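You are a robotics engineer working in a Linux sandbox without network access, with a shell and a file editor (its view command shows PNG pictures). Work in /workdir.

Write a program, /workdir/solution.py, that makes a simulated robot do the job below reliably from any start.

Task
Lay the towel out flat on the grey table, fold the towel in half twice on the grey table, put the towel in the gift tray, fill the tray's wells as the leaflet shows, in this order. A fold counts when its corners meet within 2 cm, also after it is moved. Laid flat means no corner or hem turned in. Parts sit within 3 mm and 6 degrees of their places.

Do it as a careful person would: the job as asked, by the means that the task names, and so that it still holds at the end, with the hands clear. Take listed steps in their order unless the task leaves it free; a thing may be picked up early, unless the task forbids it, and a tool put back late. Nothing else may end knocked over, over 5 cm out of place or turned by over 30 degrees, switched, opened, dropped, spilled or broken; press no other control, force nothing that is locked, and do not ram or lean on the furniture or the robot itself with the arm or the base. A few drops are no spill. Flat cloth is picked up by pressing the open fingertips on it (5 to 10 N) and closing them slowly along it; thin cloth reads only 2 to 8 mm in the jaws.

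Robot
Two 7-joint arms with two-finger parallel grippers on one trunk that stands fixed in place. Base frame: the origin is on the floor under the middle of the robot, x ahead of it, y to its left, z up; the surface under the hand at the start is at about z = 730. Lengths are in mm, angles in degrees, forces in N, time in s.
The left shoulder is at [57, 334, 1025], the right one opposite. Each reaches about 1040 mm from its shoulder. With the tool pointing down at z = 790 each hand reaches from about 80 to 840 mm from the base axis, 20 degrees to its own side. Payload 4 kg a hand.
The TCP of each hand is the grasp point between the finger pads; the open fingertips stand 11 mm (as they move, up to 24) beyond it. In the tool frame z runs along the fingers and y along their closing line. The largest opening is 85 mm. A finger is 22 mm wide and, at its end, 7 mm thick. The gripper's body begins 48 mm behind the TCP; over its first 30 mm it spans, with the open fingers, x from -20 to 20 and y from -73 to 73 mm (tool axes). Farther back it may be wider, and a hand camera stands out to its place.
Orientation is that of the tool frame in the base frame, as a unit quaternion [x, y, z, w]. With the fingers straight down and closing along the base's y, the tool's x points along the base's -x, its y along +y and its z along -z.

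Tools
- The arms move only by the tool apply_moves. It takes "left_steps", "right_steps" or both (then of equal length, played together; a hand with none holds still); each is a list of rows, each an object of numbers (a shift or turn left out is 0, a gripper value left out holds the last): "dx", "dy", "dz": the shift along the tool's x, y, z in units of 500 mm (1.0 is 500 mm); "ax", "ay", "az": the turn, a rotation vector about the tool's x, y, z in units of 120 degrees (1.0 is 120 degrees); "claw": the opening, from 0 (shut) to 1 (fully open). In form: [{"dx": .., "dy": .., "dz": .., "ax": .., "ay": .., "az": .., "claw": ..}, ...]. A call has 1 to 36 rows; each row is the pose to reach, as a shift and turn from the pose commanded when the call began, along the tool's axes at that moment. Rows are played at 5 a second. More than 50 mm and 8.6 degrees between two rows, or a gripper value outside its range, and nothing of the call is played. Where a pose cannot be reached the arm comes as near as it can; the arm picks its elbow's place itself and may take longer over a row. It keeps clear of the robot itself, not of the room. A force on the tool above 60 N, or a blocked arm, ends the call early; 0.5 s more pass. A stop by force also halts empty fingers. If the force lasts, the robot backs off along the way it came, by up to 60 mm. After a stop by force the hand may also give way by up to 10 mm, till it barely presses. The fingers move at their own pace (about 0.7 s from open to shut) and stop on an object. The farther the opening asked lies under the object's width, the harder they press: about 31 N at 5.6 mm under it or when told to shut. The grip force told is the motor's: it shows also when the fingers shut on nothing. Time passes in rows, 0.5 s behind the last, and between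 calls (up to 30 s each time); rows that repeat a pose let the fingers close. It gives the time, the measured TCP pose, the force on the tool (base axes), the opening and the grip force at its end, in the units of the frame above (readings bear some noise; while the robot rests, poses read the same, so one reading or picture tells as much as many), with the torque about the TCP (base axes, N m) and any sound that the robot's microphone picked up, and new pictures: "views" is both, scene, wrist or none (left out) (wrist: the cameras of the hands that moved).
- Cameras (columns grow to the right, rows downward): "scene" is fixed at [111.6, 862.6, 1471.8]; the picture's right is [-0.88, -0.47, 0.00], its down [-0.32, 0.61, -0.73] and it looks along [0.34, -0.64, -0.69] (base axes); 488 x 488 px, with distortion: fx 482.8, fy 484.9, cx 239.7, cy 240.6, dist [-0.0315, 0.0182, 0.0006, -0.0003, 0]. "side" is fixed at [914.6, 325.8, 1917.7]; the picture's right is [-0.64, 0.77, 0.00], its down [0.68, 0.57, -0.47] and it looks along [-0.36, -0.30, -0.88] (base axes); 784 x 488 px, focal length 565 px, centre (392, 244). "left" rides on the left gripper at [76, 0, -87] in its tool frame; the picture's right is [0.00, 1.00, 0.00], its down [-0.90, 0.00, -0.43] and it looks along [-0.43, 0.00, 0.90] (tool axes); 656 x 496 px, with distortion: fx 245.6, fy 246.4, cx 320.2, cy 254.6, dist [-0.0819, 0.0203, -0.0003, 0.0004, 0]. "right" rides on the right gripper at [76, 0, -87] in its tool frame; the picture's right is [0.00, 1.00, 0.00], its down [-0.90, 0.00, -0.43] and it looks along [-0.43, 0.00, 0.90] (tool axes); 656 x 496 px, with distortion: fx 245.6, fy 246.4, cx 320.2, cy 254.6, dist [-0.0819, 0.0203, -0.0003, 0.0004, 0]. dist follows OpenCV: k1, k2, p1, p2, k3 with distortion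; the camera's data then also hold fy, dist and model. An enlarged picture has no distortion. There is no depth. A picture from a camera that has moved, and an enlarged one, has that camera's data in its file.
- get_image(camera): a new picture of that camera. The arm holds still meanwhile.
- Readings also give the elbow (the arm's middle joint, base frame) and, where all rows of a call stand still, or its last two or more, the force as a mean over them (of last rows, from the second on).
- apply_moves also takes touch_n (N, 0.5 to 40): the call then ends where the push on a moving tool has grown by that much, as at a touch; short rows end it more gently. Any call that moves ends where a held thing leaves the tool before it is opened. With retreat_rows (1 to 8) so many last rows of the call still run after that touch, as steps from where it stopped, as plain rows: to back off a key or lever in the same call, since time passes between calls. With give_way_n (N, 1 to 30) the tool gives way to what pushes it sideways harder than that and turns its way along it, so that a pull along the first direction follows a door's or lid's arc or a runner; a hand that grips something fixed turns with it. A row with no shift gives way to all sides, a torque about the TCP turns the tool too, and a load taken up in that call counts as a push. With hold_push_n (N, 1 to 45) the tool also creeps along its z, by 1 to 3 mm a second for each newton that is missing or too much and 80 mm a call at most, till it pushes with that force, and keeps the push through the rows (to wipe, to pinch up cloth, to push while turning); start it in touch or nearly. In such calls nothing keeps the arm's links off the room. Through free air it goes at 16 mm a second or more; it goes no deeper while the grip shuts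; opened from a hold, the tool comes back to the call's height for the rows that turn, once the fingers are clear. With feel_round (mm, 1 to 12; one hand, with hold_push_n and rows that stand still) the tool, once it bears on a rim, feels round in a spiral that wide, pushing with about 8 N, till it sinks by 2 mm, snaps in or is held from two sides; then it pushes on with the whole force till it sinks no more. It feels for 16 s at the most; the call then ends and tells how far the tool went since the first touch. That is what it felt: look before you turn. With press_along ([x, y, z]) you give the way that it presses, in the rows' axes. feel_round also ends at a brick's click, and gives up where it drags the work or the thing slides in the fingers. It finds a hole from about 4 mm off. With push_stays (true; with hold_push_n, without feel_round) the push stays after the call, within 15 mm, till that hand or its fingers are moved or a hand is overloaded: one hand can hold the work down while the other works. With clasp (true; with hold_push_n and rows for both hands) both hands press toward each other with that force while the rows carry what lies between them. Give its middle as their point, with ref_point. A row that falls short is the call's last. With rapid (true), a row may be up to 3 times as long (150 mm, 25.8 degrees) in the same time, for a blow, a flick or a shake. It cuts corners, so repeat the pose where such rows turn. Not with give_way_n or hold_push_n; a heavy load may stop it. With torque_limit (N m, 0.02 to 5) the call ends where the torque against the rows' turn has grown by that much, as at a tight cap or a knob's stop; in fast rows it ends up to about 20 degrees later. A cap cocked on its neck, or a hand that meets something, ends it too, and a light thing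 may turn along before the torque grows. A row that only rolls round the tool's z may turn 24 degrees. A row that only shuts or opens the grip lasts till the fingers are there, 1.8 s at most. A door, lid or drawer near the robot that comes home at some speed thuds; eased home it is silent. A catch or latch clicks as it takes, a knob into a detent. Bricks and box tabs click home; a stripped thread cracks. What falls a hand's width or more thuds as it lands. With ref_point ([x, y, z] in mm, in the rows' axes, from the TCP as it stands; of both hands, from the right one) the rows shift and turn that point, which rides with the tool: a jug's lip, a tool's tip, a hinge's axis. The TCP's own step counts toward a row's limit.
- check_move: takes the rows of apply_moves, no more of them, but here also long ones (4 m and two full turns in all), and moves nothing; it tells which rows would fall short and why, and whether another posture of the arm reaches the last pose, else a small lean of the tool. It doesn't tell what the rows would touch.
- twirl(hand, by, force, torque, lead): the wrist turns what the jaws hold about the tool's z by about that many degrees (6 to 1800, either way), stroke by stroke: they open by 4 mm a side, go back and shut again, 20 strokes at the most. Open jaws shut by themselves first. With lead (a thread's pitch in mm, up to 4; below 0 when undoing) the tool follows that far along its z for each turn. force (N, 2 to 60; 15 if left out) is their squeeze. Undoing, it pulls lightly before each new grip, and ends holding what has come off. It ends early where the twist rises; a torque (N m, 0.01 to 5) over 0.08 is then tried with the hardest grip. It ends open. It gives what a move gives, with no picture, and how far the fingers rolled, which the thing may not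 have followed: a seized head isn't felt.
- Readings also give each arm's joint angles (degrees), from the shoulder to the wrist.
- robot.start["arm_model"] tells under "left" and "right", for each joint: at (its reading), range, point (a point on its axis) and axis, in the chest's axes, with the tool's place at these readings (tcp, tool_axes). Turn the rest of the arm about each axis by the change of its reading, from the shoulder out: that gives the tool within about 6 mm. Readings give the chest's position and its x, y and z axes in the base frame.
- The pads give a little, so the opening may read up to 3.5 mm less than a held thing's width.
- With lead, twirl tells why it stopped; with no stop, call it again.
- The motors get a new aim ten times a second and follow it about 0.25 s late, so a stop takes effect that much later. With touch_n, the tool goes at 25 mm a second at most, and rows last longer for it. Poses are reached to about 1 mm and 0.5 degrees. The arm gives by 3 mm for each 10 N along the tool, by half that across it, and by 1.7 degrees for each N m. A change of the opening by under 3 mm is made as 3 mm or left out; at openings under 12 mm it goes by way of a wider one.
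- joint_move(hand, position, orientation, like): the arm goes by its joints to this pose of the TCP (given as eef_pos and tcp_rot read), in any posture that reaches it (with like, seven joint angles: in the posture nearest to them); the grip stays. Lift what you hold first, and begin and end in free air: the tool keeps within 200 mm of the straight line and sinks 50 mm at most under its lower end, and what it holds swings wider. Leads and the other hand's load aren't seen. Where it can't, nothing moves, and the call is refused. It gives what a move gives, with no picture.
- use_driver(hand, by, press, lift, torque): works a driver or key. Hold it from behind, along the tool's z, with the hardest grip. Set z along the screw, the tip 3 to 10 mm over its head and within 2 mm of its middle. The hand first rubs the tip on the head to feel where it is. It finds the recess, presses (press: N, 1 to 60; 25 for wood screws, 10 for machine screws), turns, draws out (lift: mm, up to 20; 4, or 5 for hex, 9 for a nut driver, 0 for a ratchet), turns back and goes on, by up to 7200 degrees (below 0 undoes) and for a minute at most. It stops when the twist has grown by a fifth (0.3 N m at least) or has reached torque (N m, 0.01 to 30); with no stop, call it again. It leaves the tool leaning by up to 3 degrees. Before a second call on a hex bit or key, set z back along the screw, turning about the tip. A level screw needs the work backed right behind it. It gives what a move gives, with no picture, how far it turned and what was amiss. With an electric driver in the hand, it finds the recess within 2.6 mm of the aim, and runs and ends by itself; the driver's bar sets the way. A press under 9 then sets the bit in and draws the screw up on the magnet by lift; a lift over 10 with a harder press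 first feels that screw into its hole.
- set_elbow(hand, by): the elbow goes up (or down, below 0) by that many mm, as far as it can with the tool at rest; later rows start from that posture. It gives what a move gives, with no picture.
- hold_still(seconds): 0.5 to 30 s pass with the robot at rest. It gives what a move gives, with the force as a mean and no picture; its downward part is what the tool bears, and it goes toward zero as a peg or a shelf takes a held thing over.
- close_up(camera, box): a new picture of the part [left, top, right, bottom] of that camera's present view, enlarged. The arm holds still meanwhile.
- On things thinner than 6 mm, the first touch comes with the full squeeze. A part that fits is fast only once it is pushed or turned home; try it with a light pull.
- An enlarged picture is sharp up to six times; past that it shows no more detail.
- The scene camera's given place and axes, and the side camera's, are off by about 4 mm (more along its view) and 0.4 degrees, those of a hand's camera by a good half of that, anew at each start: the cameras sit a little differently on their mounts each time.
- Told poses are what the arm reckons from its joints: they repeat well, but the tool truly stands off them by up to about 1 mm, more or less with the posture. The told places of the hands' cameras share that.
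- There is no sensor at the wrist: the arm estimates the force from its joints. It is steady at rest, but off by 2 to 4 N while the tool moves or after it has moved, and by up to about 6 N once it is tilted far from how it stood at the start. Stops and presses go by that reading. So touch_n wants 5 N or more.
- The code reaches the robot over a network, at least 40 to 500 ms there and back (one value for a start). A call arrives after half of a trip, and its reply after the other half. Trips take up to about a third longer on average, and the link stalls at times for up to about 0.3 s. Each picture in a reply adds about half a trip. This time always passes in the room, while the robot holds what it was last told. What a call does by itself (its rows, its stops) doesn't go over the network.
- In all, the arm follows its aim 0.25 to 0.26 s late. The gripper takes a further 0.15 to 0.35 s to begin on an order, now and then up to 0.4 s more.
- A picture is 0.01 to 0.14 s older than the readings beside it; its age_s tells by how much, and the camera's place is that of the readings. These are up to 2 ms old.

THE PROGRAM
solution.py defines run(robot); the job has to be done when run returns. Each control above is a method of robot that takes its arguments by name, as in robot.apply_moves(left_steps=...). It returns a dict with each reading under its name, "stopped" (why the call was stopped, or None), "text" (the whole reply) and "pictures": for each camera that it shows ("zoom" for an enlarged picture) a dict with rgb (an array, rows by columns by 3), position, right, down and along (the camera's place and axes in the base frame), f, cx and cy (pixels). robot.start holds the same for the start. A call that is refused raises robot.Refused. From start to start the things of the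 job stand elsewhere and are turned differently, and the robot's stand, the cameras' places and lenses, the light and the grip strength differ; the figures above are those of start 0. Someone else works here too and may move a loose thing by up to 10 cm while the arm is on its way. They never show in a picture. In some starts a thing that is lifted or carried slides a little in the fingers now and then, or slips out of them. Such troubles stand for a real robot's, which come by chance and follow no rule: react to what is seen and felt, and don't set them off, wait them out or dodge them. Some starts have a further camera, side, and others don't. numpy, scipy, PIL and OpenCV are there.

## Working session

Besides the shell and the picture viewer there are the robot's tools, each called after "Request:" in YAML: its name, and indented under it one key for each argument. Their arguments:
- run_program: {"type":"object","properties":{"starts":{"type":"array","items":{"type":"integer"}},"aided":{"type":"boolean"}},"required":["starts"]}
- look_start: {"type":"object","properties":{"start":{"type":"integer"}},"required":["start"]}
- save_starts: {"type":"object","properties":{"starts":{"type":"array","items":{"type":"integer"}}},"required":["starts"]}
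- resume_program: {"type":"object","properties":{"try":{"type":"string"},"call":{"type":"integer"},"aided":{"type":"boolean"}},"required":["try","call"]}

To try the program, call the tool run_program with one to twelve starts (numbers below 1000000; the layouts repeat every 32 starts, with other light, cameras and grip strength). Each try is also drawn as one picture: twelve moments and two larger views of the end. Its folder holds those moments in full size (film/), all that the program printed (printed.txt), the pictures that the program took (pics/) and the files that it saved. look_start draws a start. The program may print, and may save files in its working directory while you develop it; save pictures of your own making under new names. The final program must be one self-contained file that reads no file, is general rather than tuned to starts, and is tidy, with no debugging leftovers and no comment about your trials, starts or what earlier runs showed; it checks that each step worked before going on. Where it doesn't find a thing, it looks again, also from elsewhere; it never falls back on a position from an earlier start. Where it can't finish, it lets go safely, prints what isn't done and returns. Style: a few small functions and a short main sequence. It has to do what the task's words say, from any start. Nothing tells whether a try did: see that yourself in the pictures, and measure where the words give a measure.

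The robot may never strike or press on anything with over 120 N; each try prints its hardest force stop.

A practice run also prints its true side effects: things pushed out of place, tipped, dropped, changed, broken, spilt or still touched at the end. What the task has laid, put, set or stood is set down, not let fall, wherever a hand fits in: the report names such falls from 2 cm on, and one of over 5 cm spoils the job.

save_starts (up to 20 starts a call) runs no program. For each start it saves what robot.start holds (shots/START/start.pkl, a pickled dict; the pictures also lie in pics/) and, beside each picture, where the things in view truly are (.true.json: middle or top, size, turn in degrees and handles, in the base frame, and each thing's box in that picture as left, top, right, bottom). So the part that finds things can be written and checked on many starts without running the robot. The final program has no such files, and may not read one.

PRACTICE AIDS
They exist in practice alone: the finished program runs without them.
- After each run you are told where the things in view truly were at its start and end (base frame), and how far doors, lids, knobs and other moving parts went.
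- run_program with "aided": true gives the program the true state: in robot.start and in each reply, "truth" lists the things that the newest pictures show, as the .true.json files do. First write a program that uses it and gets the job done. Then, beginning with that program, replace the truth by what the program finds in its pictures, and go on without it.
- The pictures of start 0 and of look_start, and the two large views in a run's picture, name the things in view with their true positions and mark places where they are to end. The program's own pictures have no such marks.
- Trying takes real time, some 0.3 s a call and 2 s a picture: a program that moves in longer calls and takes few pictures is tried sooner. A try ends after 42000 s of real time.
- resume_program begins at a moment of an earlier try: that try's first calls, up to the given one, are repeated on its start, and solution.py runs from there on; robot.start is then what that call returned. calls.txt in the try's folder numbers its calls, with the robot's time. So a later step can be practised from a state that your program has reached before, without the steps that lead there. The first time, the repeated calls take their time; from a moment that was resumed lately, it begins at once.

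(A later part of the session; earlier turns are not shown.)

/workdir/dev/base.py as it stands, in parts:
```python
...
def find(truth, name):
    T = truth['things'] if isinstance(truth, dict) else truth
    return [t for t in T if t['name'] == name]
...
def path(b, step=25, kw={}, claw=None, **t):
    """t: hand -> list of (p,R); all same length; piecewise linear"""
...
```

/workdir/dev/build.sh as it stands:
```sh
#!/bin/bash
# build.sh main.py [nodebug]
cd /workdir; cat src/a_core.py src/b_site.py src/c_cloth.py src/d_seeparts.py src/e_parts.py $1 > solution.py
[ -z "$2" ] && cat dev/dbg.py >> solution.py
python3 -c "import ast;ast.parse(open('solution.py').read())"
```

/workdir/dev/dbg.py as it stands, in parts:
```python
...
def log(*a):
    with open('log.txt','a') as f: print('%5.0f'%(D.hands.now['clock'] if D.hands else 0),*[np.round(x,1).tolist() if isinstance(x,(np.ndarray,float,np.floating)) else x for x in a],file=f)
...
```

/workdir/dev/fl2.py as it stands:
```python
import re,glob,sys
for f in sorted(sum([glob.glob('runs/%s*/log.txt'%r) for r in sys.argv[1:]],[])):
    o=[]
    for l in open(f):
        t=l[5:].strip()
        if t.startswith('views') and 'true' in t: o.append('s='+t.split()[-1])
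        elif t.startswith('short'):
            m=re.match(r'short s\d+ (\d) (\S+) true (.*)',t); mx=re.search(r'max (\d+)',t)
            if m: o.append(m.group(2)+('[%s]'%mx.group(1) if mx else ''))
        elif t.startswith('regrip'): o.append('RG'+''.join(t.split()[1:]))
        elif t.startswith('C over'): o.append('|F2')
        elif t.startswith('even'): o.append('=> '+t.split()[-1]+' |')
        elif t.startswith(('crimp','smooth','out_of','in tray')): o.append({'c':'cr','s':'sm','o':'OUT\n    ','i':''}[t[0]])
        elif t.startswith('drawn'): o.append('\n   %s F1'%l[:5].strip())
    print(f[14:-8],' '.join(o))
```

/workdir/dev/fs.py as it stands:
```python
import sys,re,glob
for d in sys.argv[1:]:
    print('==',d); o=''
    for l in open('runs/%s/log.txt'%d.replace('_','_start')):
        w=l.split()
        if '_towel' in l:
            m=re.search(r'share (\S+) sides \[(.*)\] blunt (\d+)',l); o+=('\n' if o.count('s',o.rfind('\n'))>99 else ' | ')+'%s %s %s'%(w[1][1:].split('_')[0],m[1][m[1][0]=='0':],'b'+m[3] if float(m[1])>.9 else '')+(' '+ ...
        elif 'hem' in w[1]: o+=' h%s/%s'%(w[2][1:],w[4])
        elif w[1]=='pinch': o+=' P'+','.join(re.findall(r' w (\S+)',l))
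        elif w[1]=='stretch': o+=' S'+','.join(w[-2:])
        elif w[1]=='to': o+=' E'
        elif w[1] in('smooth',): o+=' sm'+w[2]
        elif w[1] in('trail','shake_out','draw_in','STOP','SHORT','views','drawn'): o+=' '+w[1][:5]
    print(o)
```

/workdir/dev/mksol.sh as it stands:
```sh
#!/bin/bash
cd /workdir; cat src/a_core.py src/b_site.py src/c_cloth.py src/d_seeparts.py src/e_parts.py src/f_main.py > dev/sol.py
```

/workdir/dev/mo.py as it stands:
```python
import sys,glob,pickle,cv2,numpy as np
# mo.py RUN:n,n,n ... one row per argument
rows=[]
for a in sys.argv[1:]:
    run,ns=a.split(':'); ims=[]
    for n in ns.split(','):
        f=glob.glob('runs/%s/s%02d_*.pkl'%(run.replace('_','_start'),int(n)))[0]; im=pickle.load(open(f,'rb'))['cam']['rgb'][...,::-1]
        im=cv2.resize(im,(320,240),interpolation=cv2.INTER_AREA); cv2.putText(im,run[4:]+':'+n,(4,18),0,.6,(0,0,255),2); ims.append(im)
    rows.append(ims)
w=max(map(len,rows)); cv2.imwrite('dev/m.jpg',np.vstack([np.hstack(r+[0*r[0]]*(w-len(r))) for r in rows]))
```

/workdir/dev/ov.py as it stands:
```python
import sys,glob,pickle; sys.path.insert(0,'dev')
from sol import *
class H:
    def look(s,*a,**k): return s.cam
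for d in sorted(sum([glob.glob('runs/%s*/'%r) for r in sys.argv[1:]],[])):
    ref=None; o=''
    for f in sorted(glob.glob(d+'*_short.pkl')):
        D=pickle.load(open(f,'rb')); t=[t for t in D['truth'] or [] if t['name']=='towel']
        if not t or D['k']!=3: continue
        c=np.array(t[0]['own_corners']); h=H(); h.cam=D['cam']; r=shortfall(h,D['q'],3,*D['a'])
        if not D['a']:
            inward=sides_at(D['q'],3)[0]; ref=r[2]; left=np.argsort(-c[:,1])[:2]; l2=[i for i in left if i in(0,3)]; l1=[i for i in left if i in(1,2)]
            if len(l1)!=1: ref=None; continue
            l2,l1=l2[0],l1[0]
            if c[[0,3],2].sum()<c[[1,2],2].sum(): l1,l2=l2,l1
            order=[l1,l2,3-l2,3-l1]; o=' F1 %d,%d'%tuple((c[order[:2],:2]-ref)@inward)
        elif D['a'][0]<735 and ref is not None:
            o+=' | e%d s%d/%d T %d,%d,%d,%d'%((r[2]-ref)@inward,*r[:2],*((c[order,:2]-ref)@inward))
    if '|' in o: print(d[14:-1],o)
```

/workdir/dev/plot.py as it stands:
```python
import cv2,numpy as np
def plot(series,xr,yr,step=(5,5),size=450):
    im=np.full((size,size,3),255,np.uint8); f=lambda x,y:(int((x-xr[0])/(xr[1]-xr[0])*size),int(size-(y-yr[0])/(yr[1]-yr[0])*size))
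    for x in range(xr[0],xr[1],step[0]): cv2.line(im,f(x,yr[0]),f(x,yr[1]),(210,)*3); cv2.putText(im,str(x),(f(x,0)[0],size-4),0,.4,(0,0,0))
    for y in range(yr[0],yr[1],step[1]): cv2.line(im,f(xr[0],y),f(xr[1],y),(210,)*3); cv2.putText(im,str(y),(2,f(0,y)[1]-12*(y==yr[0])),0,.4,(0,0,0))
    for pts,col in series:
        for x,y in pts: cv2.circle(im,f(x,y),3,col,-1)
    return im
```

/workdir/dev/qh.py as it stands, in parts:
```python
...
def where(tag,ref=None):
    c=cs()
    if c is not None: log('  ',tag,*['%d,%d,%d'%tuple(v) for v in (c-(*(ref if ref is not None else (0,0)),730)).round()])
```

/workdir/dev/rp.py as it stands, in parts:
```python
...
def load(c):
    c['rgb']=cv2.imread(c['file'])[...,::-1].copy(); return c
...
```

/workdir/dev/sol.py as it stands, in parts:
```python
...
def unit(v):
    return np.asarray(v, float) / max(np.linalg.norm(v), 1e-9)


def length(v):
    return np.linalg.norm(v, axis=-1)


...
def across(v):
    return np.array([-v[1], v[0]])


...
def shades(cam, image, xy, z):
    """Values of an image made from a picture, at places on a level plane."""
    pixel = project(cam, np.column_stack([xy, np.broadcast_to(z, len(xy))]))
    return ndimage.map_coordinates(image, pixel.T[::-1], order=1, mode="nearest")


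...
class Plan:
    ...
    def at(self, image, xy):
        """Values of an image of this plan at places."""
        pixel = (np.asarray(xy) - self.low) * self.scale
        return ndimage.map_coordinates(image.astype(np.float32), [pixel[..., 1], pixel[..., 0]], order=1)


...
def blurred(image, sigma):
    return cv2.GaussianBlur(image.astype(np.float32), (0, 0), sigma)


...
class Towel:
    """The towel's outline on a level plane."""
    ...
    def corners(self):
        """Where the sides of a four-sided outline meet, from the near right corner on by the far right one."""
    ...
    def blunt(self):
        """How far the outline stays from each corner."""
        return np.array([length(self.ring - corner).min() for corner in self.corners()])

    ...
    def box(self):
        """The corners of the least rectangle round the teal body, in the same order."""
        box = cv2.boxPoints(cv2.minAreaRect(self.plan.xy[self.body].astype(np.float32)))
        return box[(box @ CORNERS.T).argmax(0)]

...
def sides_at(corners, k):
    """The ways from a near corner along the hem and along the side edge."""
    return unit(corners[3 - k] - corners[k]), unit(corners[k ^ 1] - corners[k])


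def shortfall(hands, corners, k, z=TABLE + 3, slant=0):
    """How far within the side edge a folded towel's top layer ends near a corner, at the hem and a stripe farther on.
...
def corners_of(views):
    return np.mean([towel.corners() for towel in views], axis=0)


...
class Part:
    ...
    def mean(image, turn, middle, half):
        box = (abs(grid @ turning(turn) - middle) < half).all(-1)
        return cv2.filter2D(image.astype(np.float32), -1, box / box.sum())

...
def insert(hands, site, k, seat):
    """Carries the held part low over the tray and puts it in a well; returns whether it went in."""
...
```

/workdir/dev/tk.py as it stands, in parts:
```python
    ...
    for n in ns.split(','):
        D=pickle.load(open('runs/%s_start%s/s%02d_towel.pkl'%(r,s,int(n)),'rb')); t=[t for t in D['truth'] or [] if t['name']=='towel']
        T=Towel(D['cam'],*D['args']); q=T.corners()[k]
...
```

```bash
cd /workdir; python3 dev/fl2.py 169; dev/mksol.sh; python3 dev/ov.py 169
```

```text
223 
   180 F1 s=8.5 10/8 0/1 |F2 16/16[17] 10/12[11] cr 11/13[13] => #139 | 18/16[16] 11/12[11] => #170 | 
225 
   296 F1 s=-4.0 1/0 8/8 s=2.5 1/0 1/2 RG28l3.7 |F2 14/13[21] 11/14[24] cr 7/10[23] => #212 | 14/14[18] 14/19[22] 13/20[24] => #252 | 
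227 
   215 F1 s=10.0
228 
   429 F1 s=-11.5 0/0 15/15 s=-7.0 0/1 8/9 s=-7.0 0/1 7/8 s=-6.0 0/1 4/6 |F2 12/12[19] cr 10/12[18] => #275 | 23/24[18] 12/15[18] => #307 | 
229 sm sm 
   363 F1 s=-2.0 0/2 2/2 |F2 24/24[23] 24/25[33] 20/24[27] 20/26[26] cr 14/20[22] 22/26[31] => #242 |
230 
   238 F1 s=-1.5 1/0 5/7 s=4.0 4/2 1/1 |F2 22/21[20] 28/25[28] 23/24[38] 24/26[40] cr 18/26[52] => #191 |
234 
   240 F1 s=6.0 10/8 1/2 RG28r8.0 RG36r7.7 RG44r7.7 |F2 21/20[20] 13/14[15] cr 10/11[14] => #180 | 24/21[20] 12/14[14] => #211 | 
236 RG28l2.9 
   236 F1 s=-1.0
237 
   243 F1 s=0.5 2/3 1/1 RG28l3.6 |F2 13/15[13] cr 12/12[13] => #168 | 18/19[23] 14/15[17] 11/13[16] => #207 | 
238 RG28r2.8 
   279 F1 s=14.0 sm 
   648 F1 s=-16.5
239 RG28l11.2 RG36l11.2 RG44l11.2 RG28l10.8 RG36l10.8 RG44l10.8 
   437 F1 s=23.5
240 
   271 F1 s=-1.0 2/2 3/2 |F2 19/20[18] 13/15[14] cr 13/14[15] => #188 | 26/22[21] 19/20[21] 14/18[16] 13/18[16] => #233 | 
223  F1 4,-1 | e4 s16/16 T 5,-1,-1,12 | e4 s10/12 T 6,0,0,8 | e0 s10/12 T 1,-4,-6,4
225  F1 5,2 | e-31 s14/13 T -16,-18,-33,-23 | e-42 s11/13 T -19,-21,-43,-32 | e-42 s7/9 T -19,-19,-42,-37
228  F1 -1,3 | e-10 s12/11 T -6,0,-13,-5 | e-14 s10/12 T -9,-3,-16,-7
229  F1 0,3 | e6 s24/24 T 14,15,4,26 | e-9 s24/25 T 4,4,-7,5 | e-26 s20/24 T -13,-12,-29,-15 | e-27 s20/25 T -14,-13,-30,-17 | e-32 s14/19 T -19,-25,-40,-23 | e-42 s21/25 T -32,-31,-47,-31
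230  F1 6,3 | e2 s22/21 T 14,12,2,22 | e-6 s27/25 T 11,8,-7,14 | e-25 s23/24 T 6,-8,-25,-13 | e-32 s23/26 T 3,-17,-35,-21 | e-37 s17/25 T 7,-28,-43,-26
234  F1 1,0 | e-3 s21/20 T -3,-6,-3,8 | e-2 s12/13 T -1,-4,-3,0 | e-8 s10/11 T -6,-10,-9,-4
237  F1 -2,-3 | e-1 s13/15 T 2,1,-3,5 | e-4 s12/12 T 1,0,-7,3
240  F1 -1,2 | e8 s19/20 T 4,9,8,17 | e9 s13/15 T 5,10,7,12 | e5 s13/13 T 1,5,3,9
```

```bash
cd /workdir; for s in 227 236 238 239; do echo == $s; grep -A2 "views" runs/169_start$s/log.txt | grep -v "^--\|_towel\|hem" | cut -c1-130; done; python3 dev/fs.py 169_227 169_236 169_238 169_239 | sed 's/.*views views//'
```

```text
== 227
  190 views #115 [296, 407, 296, 417] open 1.00  
  200   pinch l(686,98) lean 0 w 2.3 F 7 r(417,100) lean 0 w 2.3 F 5
  215   drawn True 2.3 2.3
  231 views #128 [210, 295, 217, 306] open 0.52 -3,10 -29,-10 true 10.0
== 236
  204 views #100 [296, 405, 296, 415] open 1.00  
  221   regrip 28 l 2.9
  221   pinch l(232,-80) lean 0 w 2.9 F 5 r(500,-74) lean 0 w 2.9 F 5
  250 views #116 [206, 293, 205, 295] open 0.50 4,2 -5,0 true -1.0
== 238
  247 views #131 [296, 408, 292, 412] open 1.00  
  264   regrip 28 r 2.8
  264   pinch l(594,19) lean 0 w 2.8 F 5 r(328,18) lean 0 w 2.8 F 8
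  295 views #147 [219, 295, 204, 303] open 0.51 -32,17 -1,-11 true 14.0
  622 views #285 [295, 406, 294, 414] open 0.99  
  633   pinch l(599,28) lean 0 w 2.8 F 4 r(333,12) lean 0 w 2.5 F 7
  648   drawn True 2.8 2.5
  664 views #298 [201, 291, 204, 313] open 0.50 -1,13 12,-20 true -16.5
  672 END real 3477
== 239
  220 views #107 [293, 409, 294, 414] open 0.98  
  239   regrip 28 l 11.2
  246   regrip 36 l 11.2
  316 views #145 [292, 412, 295, 410] open 1.00  
  336   regrip 28 l 10.8
  342   regrip 36 l 10.8
  409 views #183 [291, 413, 294, 410] open 1.00  
  421   pinch l(281,-88) lean 0 w 2.9 F 7 r(545,-79) lean 0 w 2.9 F 7
  437   drawn True 2.9 2.9
  451 views #196 [210, 302, 206, 315] open 0.53 3,-25 24,22 true 23.5
== 169_227
 | 08 .20  h.00/239 P8.0,2.3 S7.1,2.3 | 09 .61  h.72/406 P2.7,10.5 S2.7,10.5 E | 10 .83  draw_ | 11 1.02 b2 296,407,298,416 views P2.3,2.3 drawn views | 16 .52  h.00/361 P3.6,2.3 S3.1,2.1 | 17 .34  h.00/364 P4.0,4.8 STOP S3.6,0.0 trail | 18 .24  h.00/271 P2.1 trail shake | 19 .36  h.47/343 P2.7,6.7 S2.7,2.7 | 20 .68  h.80/370 P10.1,4.4 S9.7,4.0 E | 21 .61  draw_ | 22 .86  h.72/354 P3.6,5.7 S2.3,5.2 E | 23 .70  draw_ | 24 .88  h.78/355 P4.4,8.0 S2.3,2.1 E | 25 .77  draw_ | 26 .92 b12 h.75/379 P2.7,6.1 S2.7,4.8 | 27 .81  h.72/365 P2.7,5.2 S2.7,5.2 E | 28 .77  draw_ | 29 .92 b3 h.72/364 P3.6,4.4 S2.7,4.4 E | 30 .78  draw_ | 31 .93 b4 h.72/365 P0.0 P0.0 P0.0 P2.3 trail shake | 32 .30 
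== 169_236
 STOP | 08 .24  h.00/268 P3.5,11.3 S3.5,9.3 | 09 .72  h.78/375 P3.5,2.3 S3.2,2.3 E | 10 .74  draw_ | 11 .95 b5 h.82/411 P3.2,2.9 S2.9,2.9 E | 12 .79  draw_ | 13 1.01 b3 297,401,295,414 views P2.9,2.9 drawn views | 18 .51  h.00/358 P3.5,9.9 S3.2,9.6 | 19 .30  h.00/351 P6.7,6.4 S4.3,6.1 | 20 .28  h.00/356 P2.3 trail shake | 21 .18  h.00/205 P4.1,4.1 S4.1,2.9 SHORT trail | 22 .20  h.00/233 P8.7,4.3 S4.3,4.1 STOP trail | 23 .21  h.00/271 P3.2 trail shake | 24 .22  h.00/249 P5.5,6.4 S5.2,5.2 | 25 .28  h.00/310 P8.1,3.5 S4.3,3.5 | 26 .43  h.00/379 P2.3 trail shake | 27 .35  h.00/365 P2.3,12.8 S2.3,7.2 STOP trail | 28 .37 
== 169_238
 | 07 .19  h.00/252 P10.8,4.0 S9.2,4.0 | 08 .46  h.68/355 P4.0,2.8 S3.5,2.8 | 09 .61  h.68/326 P3.2,3.5 S3.2,2.8 | 10 .83  h.70/412 P8.8,2.8 S2.8,2.8 E | 11 .81  draw_ | 12 .99 b5 296,410,292,412 views P2.8,2.8 drawn views | 17 .52  h.00/359 P4.0,3.2 S4.0,3.2 | 18 .28  h.00/342 P10.8,4.5 S4.5,4.0 | 19 .28  h.00/341 P0.8 P2.5 trail shake | 20 .19  h.00/247 P12.0,8.8 S10.0,5.2 | 21 .20  h.00/253 P4.5,4.5 S4.5,4.5 | 22 .21  h.00/251 P0.0 P0.0 P0.0 P2.8 trail shake | 23 .47  h.70/373 P2.5,9.2 S2.5,8.8 | 24 .88  h.78/407 P9.5,2.8 S3.2,2.8 E | 25 .80  draw_ | 26 1.00 b16 282,408,295,414 sm1 | 27 1.00 b4 293,407,296,413 views P2.8,2.5 drawn views | 32 .51 
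== 169_239
 | 07 .20  h.00/251 P7.2,7.2 S5.2,5.2 | 08 .36  h.60/353 P4.3,4.8 S4.0,2.9 | 09 .68  h.70/404 P2.9,3.6 S2.9,3.6 E | 10 .82  draw_ | 11 1.00 b3 292,408,296,413 views P11.2,2.9 | 14 .94 b2 h.78/374 P8.8,3.1 S3.1,2.4 E | 15 .79  draw_ | 16 1.02 b2 289,413,296,410 views P10.8,2.9 | 19 .93 b2 h.78/373 P7.2,3.6 S2.9,2.9 E | 20 .80  draw_ | 21 1.02 b1 290,412,295,409 views P2.9,2.9 drawn views | 26 .53  h.00/366 P4.8,4.0 S4.3,4.0 | 27 .30  h.00/358 P4.0,7.2 S4.0,6.5 | 28 .29  h.00/362 P0.0 P0.0 P0.0 P2.9 trail shake | 29 .30  h.00/304 P4.0,8.8 S4.0,2.9 | 30 .30 
```

```bash
cd /workdir; printf 'def run(robot):\n    pass\n' > solution.py
```

```text
(no output)
```

Request:
resume_program:
  try: "169_start223"
  call: 1

```text
start 223: the program ran to its end; ended at 6 s after 0 calls; force stops 0; side effects: none; picture: runs/170_start223/film.png
truly, at the start (base frame, mm): towel middle [548.0, 47.0, 754.0], its own corners [[551.0, 168.0, 731.0], [520.0, 48.0, 731.0], [463.0, -45.0, 735.0], [627.0, 101.0, 731.0]], 20% lying open; grey table top [615.0, -45.0, 730.0], turned -90.0 degrees; gift tray top [475.0, -349.0, 735.0], turned -90.0 degrees; cedar block middle [415.0, 354.0, 752.0], turned 145.0 degrees; cedar block middle [706.0, 147.0, 752.0], turned 119.0 degrees; soap bar middle [502.0, 342.0, 752.0], turned -71.0 degrees; teal mending spool middle [527.0, 413.0, 753.0], turned 10.0 degrees; yellow mending spool middle [433.0, 281.0, 753.0], turned 166.0 degrees; cream mending spool middle [707.0, 328.0, 753.0], turned -17.0 degrees; gift tray leaflet middle [772.0, -296.0, 863.0], turned -83.0 degrees; gift tray middle [475.0, -375.0, 745.0], turned -90.0 degrees
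truly, at the end (base frame, mm): towel middle [548.0, 47.0, 754.0], its own corners [[551.0, 168.0, 731.0], [520.0, 48.0, 731.0], [463.0, -45.0, 735.0], [627.0, 101.0, 731.0]], 20% lying open; grey table top [615.0, -45.0, 730.0], turned -90.0 degrees; gift tray top [475.0, -349.0, 735.0], turned -90.0 degrees; cedar block middle [415.0, 354.0, 752.0], turned 145.0 degrees; cedar block middle [706.0, 147.0, 752.0], turned 119.0 degrees; soap bar middle [502.0, 342.0, 752.0], turned -71.0 degrees; teal mending spool middle [527.0, 413.0, 753.0], turned 10.0 degrees; yellow mending spool middle [433.0, 281.0, 753.0], turned 166.0 degrees; cream mending spool middle [707.0, 328.0, 753.0], turned -17.0 degrees; gift tray middle [475.0, -375.0, 745.0], turned -90.0 degrees; gift tray leaflet middle [772.0, -296.0, 863.0], turned -83.0 degrees
```

```bash
cd /workdir; dev/build.sh src/f_main.py nodebug; wc -l solution.py; sed -n '/views #100/,/s20_towel/p' runs/169_start236/log.txt | cut -c1-200; grep -n "STOP\|SHORT" runs/169_start{227,236,239}/log.txt | cut -c1-260
```

```text
1635 solution.py
  204 views #100 [296, 405, 296, 415] open 1.00  
  221   regrip 28 l 2.9
  221   pinch l(232,-80) lean 0 w 2.9 F 5 r(500,-74) lean 0 w 2.9 F 5
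  236   drawn True 2.3 2.9
  250 views #116 [206, 293, 205, 295] open 0.50 4,2 -5,0 true -1.0
  256 s18_towel #119 share 0.51 sides [204, 293, 202, 295] blunt 11 open 0.50 4,2 -5,0
  256   hem 0.00 span 358
  268   pinch l(308,27) lean 0 w 3.5 F 13 r(463,-221) lean 0 w 9.9 F 12
  276   stretch w 3.2 9.6
  288 s19_towel #134 share 0.30 sides [44347, 383, 150, 44619] blunt 44365 open 0.30 76,112 -84,-108 -58,-127 66,124 max 279
  288   hem 0.00 span 351
  300   pinch l(470,60) lean 0 w 6.7 F 11 r(483,-212) lean 0 w 6.4 F 11
  308   stretch w 4.3 6.1
  321 s20_towel #149 share 0.28 sides [137, 382, 149, 196] blunt 27 open 0.28 68,111 46,130 -64,-101 -50,-140 max 287
runs/169_start227/log.txt:33:  285   STOP row 2 (right hand): the held thing left the tool at [557.2, 280.5, 1102.3] [556.7, -57.1, 1103.2]
runs/169_start236/log.txt:7:   35   STOP row 17 (left hand): the held thing left the tool at [491.9, 289.7, 800.1] [480.1, -300.1, 1129.7]
runs/169_start236/log.txt:53:  383   SHORT l [490, -28, 733, -90, 0, -7] at [455, -11, 758, -90] r [490, -144, 733, -270, 0, 7] at [471, -159, 746, -270]  row 25 (row 25: joint 7 at its end (1 is at the shoulder); short by 20.0 mm and 0.0 degrees) right_eef_po
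runs/169_start236/log.txt:59:  436   STOP row 4 (right hand): the held thing left the tool at [273.7, 43.1, 1091.1] [278.2, -216.3, 1088.7]
runs/169_start236/log.txt:83:  626   STOP row 15 (right hand): the held thing left the tool at [253.2, 163.6, 970.8] [257.4, -280.7, 970.1]
```

```bash
cd /workdir; dev/mksol.sh; cat > dev/hid.py <<'E'
import sys,glob,pickle; sys.path.insert(0,'dev')
from sol import *
from multiprocessing import Pool
class H:
    def look(s,*a,**k): return s.cam
def one(d):
    fs=sorted(glob.glob(d+'s*.pkl')); R=[]; flat=None
    for i,f in enumerate(fs):
        if 'towel' not in f: continue
        D=pickle.load(open(f,'rb')); t=[t for t in D['truth'] or [] if t['name']=='towel']
        if not t or len(D['args'])>2: continue
        o=t[0]['lies_open']; c=np.array(t[0]['own_corners'])
        if not(.22<o<.3 and np.ptp(c[:,:2],axis=0).max()<45): continue
        g=[x for x in fs[i-1:i+2] if 'short' in x]
        if not g: continue
        S=pickle.load(open(g[-1],'rb'))
        if not S['a']: continue
        h=H(); h.cam=S['cam']; r=shortfall(h,S['q'],3,*S['a'])
        R.append((f[5:8]+'_'+f[14:-10],D['cam'],D['args'],c,r))
    return R
R=sum(Pool(4).map(one,sorted(sum([glob.glob('runs/%s*/'%r) for r in sys.argv[1:]],[]))),[]); pickle.dump(R,open('dev/hid.pkl','wb')); print(len(R))
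E
time python3 dev/hid.py 159 166 169; cat > dev/hid2.py <<'E'
import sys,pickle; sys.path.insert(0,'dev')
from sol import *
from plot import plot
P=[]
for n,cam,args,c,r in pickle.load(open('dev/hid.pkl','rb')):
    T=Towel(cam,*args); box=T.box(); inward,along=sides_at(box,3)
    u,v=np.meshgrid(np.arange(4,60,1.),np.arange(-15,175,.25)); pl=box[3]+np.outer(v,inward)+np.outer(u,along)
    lr=[np.log(shades(cam,cam['rgb'][...,k].astype(float),pl,735).reshape(u.shape)+6) for k in(0,1)]
    tint=lr[0]-lr[1]; teal=tint<(np.percentile(tint,15)+np.median(np.r_[tint[:20],tint[-20:]]))/2
    teal=ndimage.binary_opening(teal,np.ones((5,3))); ok=teal.sum(0)>300; any_=teal.any(0)
    e=np.percentile(np.where(teal,v,999).min(0)[any_],15); cr=np.median(np.where(teal,v,-99).max(0)[ok]); W=cr-e
    y=(c[:,:2]-box[3])@inward; low=np.argsort(c[:,2])[:2]; hid=y[low].max()-y.min()
    P.append((hid,W,r[0],r[1],length(box[3]-box[0]))); print(n,'hid %.0f W %.1f s %.0f/%.0f box %.0f'%P[-1]) if hid>11 or W>153 else 0
P=np.array(P); cv2.imwrite('dev/m.png',np.hstack([plot([(P[:,:2],(0,0,255))],(0,30),(140,165)),plot([(np.c_[P[:,0],P[:,1]-P[:,3]/2],(0,0,255))],(0,30),(135,160)),plot([(P[:,[0,4]],(0,0,255))],(0,30),(140,165))]))
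E
python3 dev/hid2.py
```

```text
57
159_203/s30 hid 25 W 151.2 s 24/23 box 154
159_216/s26 hid 20 W 148.2 s 12/9 box 150
159_216/s29 hid 23 W 148.0 s 10/10 box 150
159_218/s18 hid 11 W 148.8 s 6/8 box 153
166_225/s26 hid 18 W 156.0 s 14/20 box 159
166_228/s17 hid 11 W 154.8 s 22/24 box 157
166_228/s21 hid 17 W 146.2 s 21/28 box 154
166_229/s28 hid 12 W 151.8 s 20/20 box 154
166_229/s32 hid 18 W 147.8 s 8/12 box 150
166_235/s23 hid 13 W 150.5 s 6/12 box 153
169_223/s15 hid 7 W 153.5 s 16/16 box 157
169_223/s19 hid 8 W 154.0 s 11/13 box 156
169_225/s24 hid 18 W 153.0 s 14/13 box 157
169_225/s28 hid 23 W 151.9 s 7/10 box 157
169_228/s36 hid 14 W 148.6 s 12/12 box 154
169_228/s39 hid 14 W 148.7 s 10/12 box 153
169_229/s26 hid 11 W 155.2 s 24/24 box 158
169_229/s33 hid 15 W 154.0 s 22/26 box 157
169_230/s21 hid 12 W 153.9 s 22/21 box 156
real	0m1.424s
user	0m1.299s
sys	0m0.715s
```

View /workdir/dev/m.png

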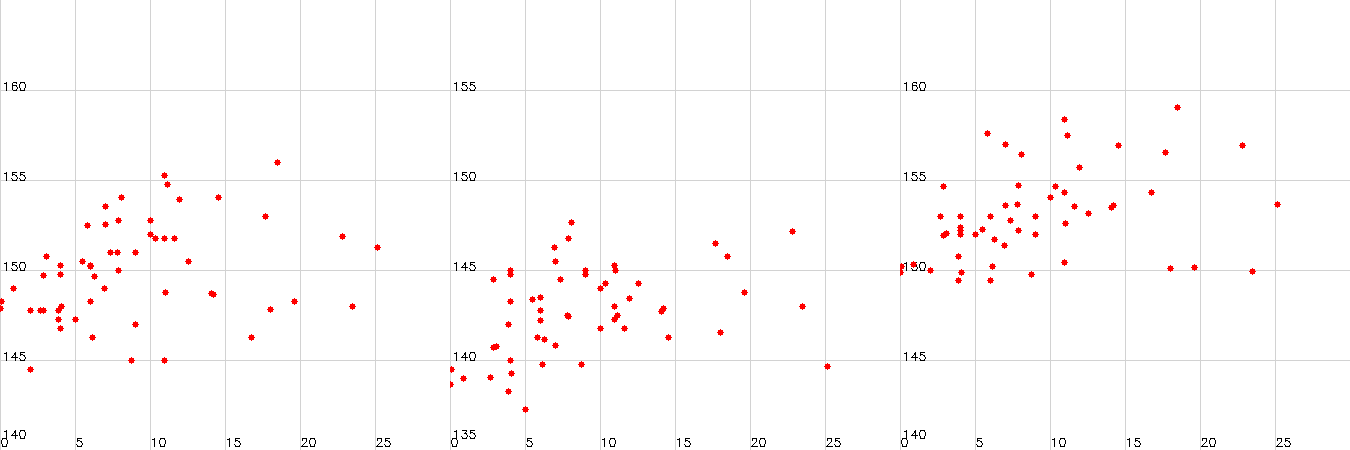

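```bash
cd /workdir; python3 - <<'E'
s=open('dev/ov.py').read()
s=s.replace("            o+=' | e%d","""            if '|' not in o:
                L=open(d+'log.txt').read(); L=L[:L.index('short '+f.split('/')[-1][:3])]; k=L.rindex('C over'); w=L[k:].split('\\n')[0].split(); C=np.array([[float(v) for v in x.split(',')] for x in w[2:6]])
                o+=' over %d,%d,%d,%d'%tuple((C[order,:2]-ref)@inward)+' z %d,%d,%d,%d'%tuple(C[order,2])+' w'+w[-2]+'/'+w[-1]
            else: continue
            o+=' | e%d""").replace("*((c[order,:2]-ref)@inward))","*((c[order,:2]-ref)@inward))+' z %d,%d,%d,%d'%tuple(c[order,2]-730)")
open('dev/ov2.py','w').write(s)
E
python3 dev/ov2.py 159 166 169; python3 dev/mo.py 169_225:24,25,26,27,30 169_230:21,22,23,24,25 2>&1 | tail -1
```

```text
200  F1 2,1 over 4,3,52,51 z 2,3,39,11 w4.6/7.2 | e3 s20/20 T 6,5,6,20 z 1,3,8,14
203  F1 -1,-1 over 0,0,54,53 z 7,8,25,23 w4.3/7.2 | e-20 s24/23 T -26,-25,-13,-2 z 4,5,15,5
210  F1 5,-1 over 10,4,50,51 z 5,8,44,22 w3.2/4.3 | e13 s18/17 T 14,8,8,19 z 3,5,7,10
216  F1 15,2 over 23,14,51,51 z 5,15,21,12 w3.6/3.6 | e3 s12/9 T 25,14,6,11 z 2,5,18,14
217  F1 9,1 over 13,5,48,48 z 7,6,44,14 w3.0/3.0 | e11 s18/17 T 19,10,9,26 z 1,1,4,20
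218  F1 0,-2 over 5,1,44,45 z 1,3,51,11 w4.0/4.0 | e4 s6/7 T 8,4,-2,4 z 1,2,4,10
219  F1 0,1 over 3,4,50,50 z 1,1,22,18 w3.6/4.0 | e7 s12/13 T 7,9,5,15 z 1,2,14,13
222  F1 0,1 over 4,5,48,49 z 4,5,53,12 w6.0/6.5 | e7 s32/19 T 7,9,5,36 z 3,4,4,6
74  F1 1,-2 over 6,1,45,45 z 2,4,44,13 w5.2/3.2 | e8 s15/16 T 8,4,2,14 z 2,4,8,15
76  F1 1,0 over 5,3,49,49 z 2,1,16,24 w4.8/4.0 | e7 s17/17 T 9,9,16,10 z 3,1,14,14
83  F1 0,3 over 4,5,50,50 z 7,7,31,18 w4.4/5.6 | e-9 s11/10 T 2,4,-6,-2 z 5,6,1,12
224  F1 -1,4 over 2,8,50,50 z 2,3,20,15 w4.8/4.8 | e8 s19/20 T 5,7,11,19 z 1,2,12,16
225  F1 1,3 over 9,10,51,50 z 1,12,15,12 w3.7/4.4 | e5 s20/22 T 11,9,5,19 z 1,5,15,12
226  F1 2,-1 over 5,2,50,49 z 6,13,44,22 w4.8/3.1 | e-14 s15/17 T -11,-15,-12,-8 z 4,6,7,9
227  F1 10,5 over 19,11,53,55 z 2,10,39,12 w4.8/4.0 | e15 s20/20 T 22,13,21,30 z 2,6,5,17
229  F1 2,5 over 0,2,48,50 z 1,3,50,15 w3.5/4.0 | e-8 s20/20 T 3,6,-7,6 z 1,2,1,20
231  F1 2,0 over 4,2,48,49 z 6,8,42,32 w5.7/3.1 | e8 s21/31 T 7,5,6,20 z 1,3,5,13
232  F1 8,1 over 8,2,51,52 z 5,9,43,15 w3.6/4.0 | e5 s18/23 T 11,4,7,15 z 3,6,7,16
233  F1 0,-1 over 1,0,47,47 z 1,10,15,12 w4.0/4.3 | e5 s19/18 T 5,2,6,12 z 1,7,18,19
235  F1 4,1 over 8,5,59,52 z 1,2,44,13 w4.4/4.0 | e-16 s16/17 T -12,-16,-20,-7 z 1,3,5,17
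223  F1 4,-1 over 3,-3,46,48 z 4,8,40,12 w4.4/3.1 | e4 s16/16 T 5,-1,-1,12 z 3,5,7,13
225  F1 5,2 over 0,-1,50,49 z 1,2,21,13 w3.7/3.3 | e-31 s14/13 T -16,-18,-33,-23 z 1,3,13,14
228  F1 -1,3 over 3,11,50,50 z 2,10,24,13 w4.8/3.2 | e-10 s12/11 T -6,0,-13,-5 z 1,3,12,12
229  F1 0,3 over 11,12,50,50 z 1,8,25,13 w3.5/4.0 | e6 s24/24 T 14,15,4,26 z 1,4,12,21
230  F1 6,3 over 13,11,50,50 z 1,2,21,14 w4.8/3.5 | e2 s22/21 T 14,12,2,22 z 1,2,13,16
234  F1 1,0 over -1,-3,48,48 z 3,9,26,12 w3.8/3.2 | e-3 s21/20 T -3,-6,-3,8 z 1,3,16,16
237  F1 -2,-3 over 1,0,50,49 z 1,2,21,15 w3.6/4.3 | e-1 s13/15 T 2,1,-3,5 z 1,2,12,13
240  F1 -1,2 over 1,5,49,49 z 2,3,18,12 w2.7/4.2 | e8 s19/20 T 4,9,8,17 z 1,2,14,14
```

View /workdir/dev/m.jpg

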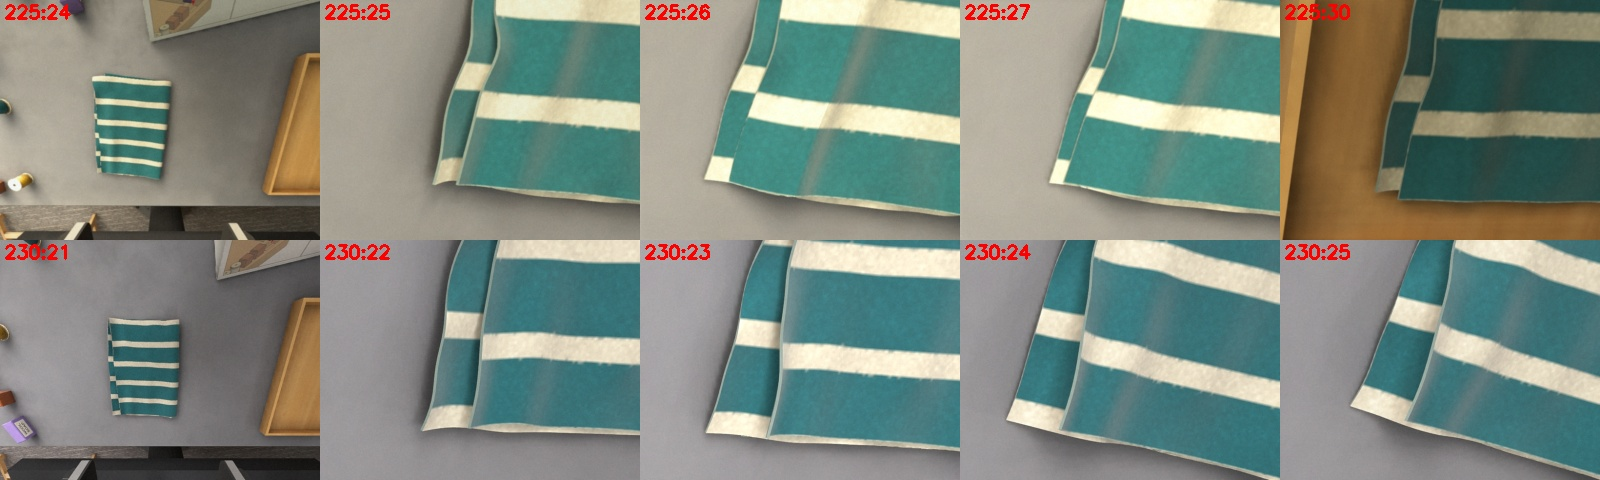

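```bash
cd /workdir; python3 - <<'E'
s=open('dev/ov.py').read()
s=s.replace("elif D['a'][0]<735 and ref is not None:","elif D['a'][0]>735 and ref is not None:\n            if '|' not in o: ref=r[2]; inward=sides_at(D['q'],3)[0]; o=''")
open('dev/ov3.py','w').write(s)
E
python3 dev/ov3.py 169; python3 - <<'E'
import sys,pickle; sys.path.insert(0,'/workdir/dev')
from sol import *
for n in (16,17):
    D=pickle.load(open('/workdir/runs/169_start236/s%d_towel.pkl'%n,'rb')); T=Towel(D['cam'],*D['args']); q=T.corners(); print(length(q-np.roll(q,-1,0)).round(),T.blunt().round(),[t['own_corners'] for t in D['truth'] if t['name']=='towel'])
E
python3 dev/mo.py 169_236:16,18 169_227:22,26,29,31 169_239:14,19
```

```text
223  | e0 s17/15 T 1,0,0,14 | e0 s11/12 T 1,0,0,8
225  | e0 s14/13 T 12,13,-1,12 | e-10 s13/18 T 9,8,-12,0 | e-19 s13/19 T 1,0,-22,-8
228  | e0 s22/24 T 5,19,3,18 | e-1 s12/15 T 2,15,-1,4
234  | e0 s23/21 T 4,3,7,18 | e0 s12/13 T 7,4,6,6
237  | e0 s18/19 T -1,-2,-4,14 | e-2 s13/15 T -1,-2,-5,6 | e-2 s11/13 T -1,-2,-6,1
240  | e0 s25/22 T 0,2,2,19 | e-14 s18/20 T -16,-17,-21,-6 | e-27 s13/18 T -31,-32,-35,-20 | e-27 s13/18 T -30,-32,-35,-21
[204. 291. 206. 295.] [ 2.  0. 13.  3.] [[[286.0, 52.0, 732.0], [282.0, 50.0, 732.0], [287.0, -243.0, 732.0], [292.0, -243.0, 731.0]]]
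[208. 294. 205. 295.] [ 3.  1. 13.  4.] [[[286.0, 52.0, 732.0], [282.0, 50.0, 732.0], [287.0, -243.0, 732.0], [292.0, -243.0, 731.0]]]
```

View /workdir/dev/m.jpg

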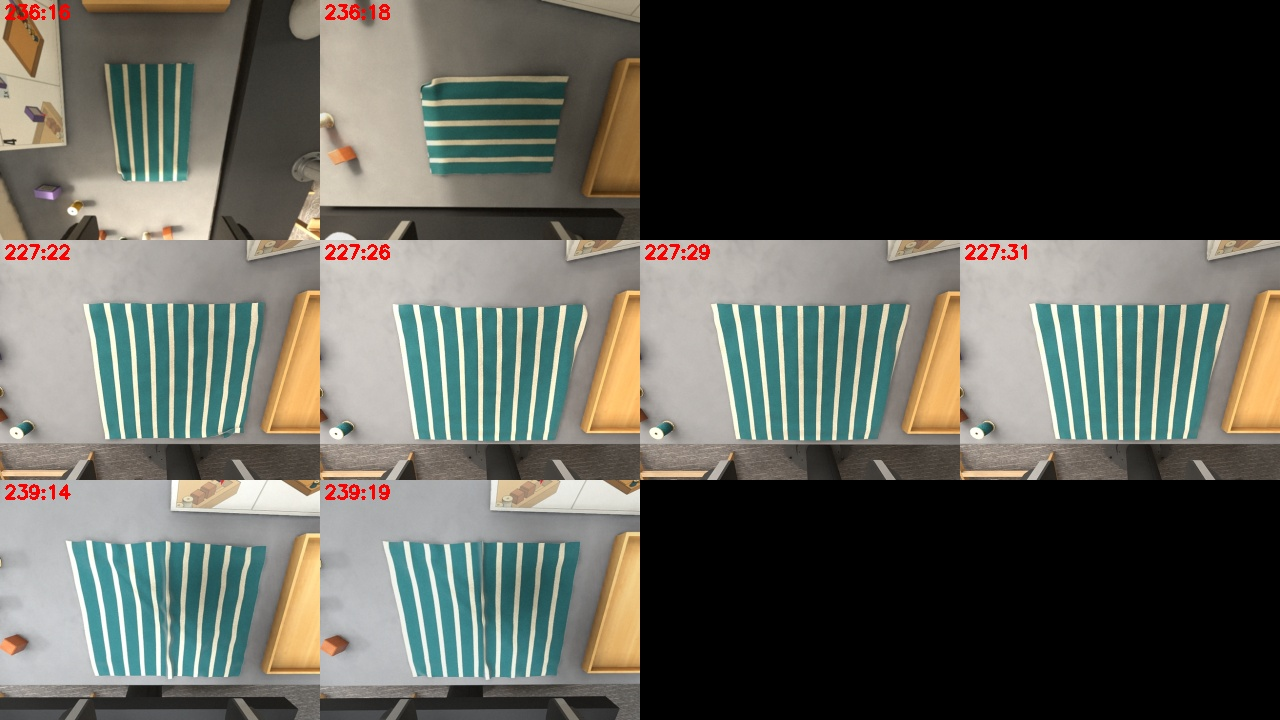

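```bash
cd /workdir; cat > dev/mid.py <<'E'
import sys,glob,pickle,re; sys.path.insert(0,'dev')
from sol import *
for d in sorted(sum([glob.glob('runs/%s*/'%r) for r in sys.argv[1:]],[])):
    try: L=open(d+'log.txt').read().split('\n')
    except: continue
    last=0
    for i,l in enumerate(L):
        m=re.search(r's(\d+)_towel #\d+ share (\S+)',l)
        if m: last,sh=int(m[1]),float(m[2])
        if 'views' in l and last and sh>.9:
            V=[pickle.load(open(d+'s%02d_towel.pkl'%(last+k),'rb')) for k in(1,2)]; V=[Towel(D['cam'],*D['args']) for D in V]; last=0
            q=corners_of(V); ends=(q[[0,1]]+q[[3,2]])/2; way=unit(ends[1]-ends[0]); o=[]
            for e in ends+np.outer((1,-1),20*way):
                t=np.arange(-7,7.1,.5); r=[]
                for T in V:
                    p=T.plan.at(blurred(T.plan.rgb[...,0],1.5),e+np.outer(t,across(way))); g=np.gradient(p); k=abs(g).argmax(); r.append((t[k],np.sign(g[k])))
                o.append('%.1f%s'%(np.mean(r,0)[0],'-?+'[int(np.mean(r,0)[1])+1]))
            rest='\n'.join(L[i+1:i+8]); rest=rest[:rest.find('short')] if 'short' in rest else rest
            v=re.search(r'views.*open \S+ (.*)',rest)
            print(d[5:8],d[14:-1],'near/far',*o,'RG'+''.join(re.findall(r'regrip \d+ (\w)',rest)) if 'regrip' in rest else '','F'+','.join(re.findall(r' F (\d+)',rest)[:2]),v[1] if v else 'FAIL')
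E
python3 dev/mid.py 144 145 159 166 169
```

```text
144 209 near/far -0.5- -3.2?  F5,6 FAIL
144 209 near/far 0.5- 0.2-  F6,6 FAIL
144 241 near/far 0.2- -1.0-  F3,4 -6,-5 0,4 true 4.5
145 107 near/far 4.0- 1.0-  F5,2 -1,-17 5,15 true 16.0
145 209 near/far 0.0- -0.5-  F3,6 3,2 -2,0 true -1.0
159 200 near/far 1.2- -1.0-  F9,6 2,-1 -4,-2 true -0.5
159 203 near/far 1.0- 1.0-  F7,2 -3,-12 0,9 true 10.5
159 210 near/far 0.8- 2.0-  F4,5 5,-12 -1,10 true 11.0
159 216 near/far 0.5- 1.5-  F5,5 -16,13 1,0 true 6.5
159 217 near/far 0.0- -1.5?  F4,6 -5,8 1,-10 true 9.0
159 218 near/far 0.2- -2.2?  F5,6 -2,3 2,-4 true 3.5
159 219 near/far 1.0- 1.0-  F5,5 -1,-1 2,0 true -0.5
159 222 near/far -1.0- -5.5?  F8,3 3,4 -6,-10 true -7.0
159 34 near/far 2.0- -1.8?  F5,4 0,2 -2,-7 true 4.5
159 34 near/far 5.8+ 2.0?  F4,4 -32,-22 -26,39 true 30.5
159 74 near/far 1.0- 2.2-  F4,6 -1,4 5,-9 true 6.5
159 76 near/far -6.2+ -1.2-  F3,7 -21,-32 -19,19 true -25.5
159 76 near/far 0.0- -7.0-  F9,7 1,2 7,2 true 0.0
159 83 near/far -0.8- 0.5-  F5,2 -5,-4 3,-1 true -1.5
166 223 near/far -7.0- 0.0- RGrrr F6,8 FAIL
166 223 near/far -7.0- 0.0- RGrrr F5,9 FAIL
166 224 near/far 0.2- 1.8-  F5,5 -1,-6 3,-6 true 0.0
166 225 near/far -0.5- 1.2-  F6,6 -8,-2 2,3 true -2.5
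166 226 near/far 1.0- 1.2-  F6,4 0,4 2,-6 true 5.0
166 227 near/far 0.0- -1.5-  F5,5 -1,11 -33,-11 true 11.0
166 228 near/far 0.5- 1.5-  F6,6 -2,-1 1,-5 true 2.0
166 228 near/far 0.0- 0.8-  F5,6 -5,-23 4,11 true -17.0
166 229 near/far 0.5- -1.8-  F1,3 10,11 0,7 true 2.0
166 231 near/far -0.2+ 3.0+  F5,7 -1,-16 -4,2 true 9.0
166 232 near/far -0.5- -3.5?  F6,2 3,-7 -1,7 true 7.0
166 233 near/far -1.0- 1.5-  F6,3 0,-6 2,2 true 4.0
166 235 near/far -0.5- 1.0-  F5,3 -2,3 6,-3 true 3.0
169 223 near/far 0.5- -7.0+  F4,6 -2,6 -2,-11 true 8.5
169 225 near/far 0.2- 0.0-  F4,5 0,-2 3,6 true -4.0
169 227 near/far -0.5- -1.0-  F7,5 -3,10 -29,-10 true 10.0
169 228 near/far 0.5+ 3.8+  F4,7 -6,14 -2,-9 true -11.5
169 229 near/far 0.5- 0.0-  F3,3 -2,-3 -2,1 true -2.0
169 230 near/far 0.2- -1.0-  F5,3 -1,-2 -1,1 true -1.5
169 234 near/far 1.5- 1.5-  F3,6 1,2 1,-10 true 6.0
169 236 near/far 1.8- -0.5- RGl F5,5 4,2 -5,0 true -1.0
169 237 near/far -0.5- 3.5-  F5,4 4,1 2,0 true 0.5
169 238 near/far 1.8- 0.8- RGr F5,8 -32,17 -1,-11 true 14.0
169 238 near/far 0.5- -0.5-  F4,7 -1,13 12,-20 true -16.5
169 239 near/far 0.0- 2.0- RGlll F6,4 FAIL
169 239 near/far 0.8- -3.8? RGlll F5,5 FAIL
169 239 near/far -0.5- 2.0-  F7,7 3,-25 24,22 true 23.5
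169 240 near/far -0.5- 3.0-  F4,3 -2,-4 3,-2 true -1.0
```

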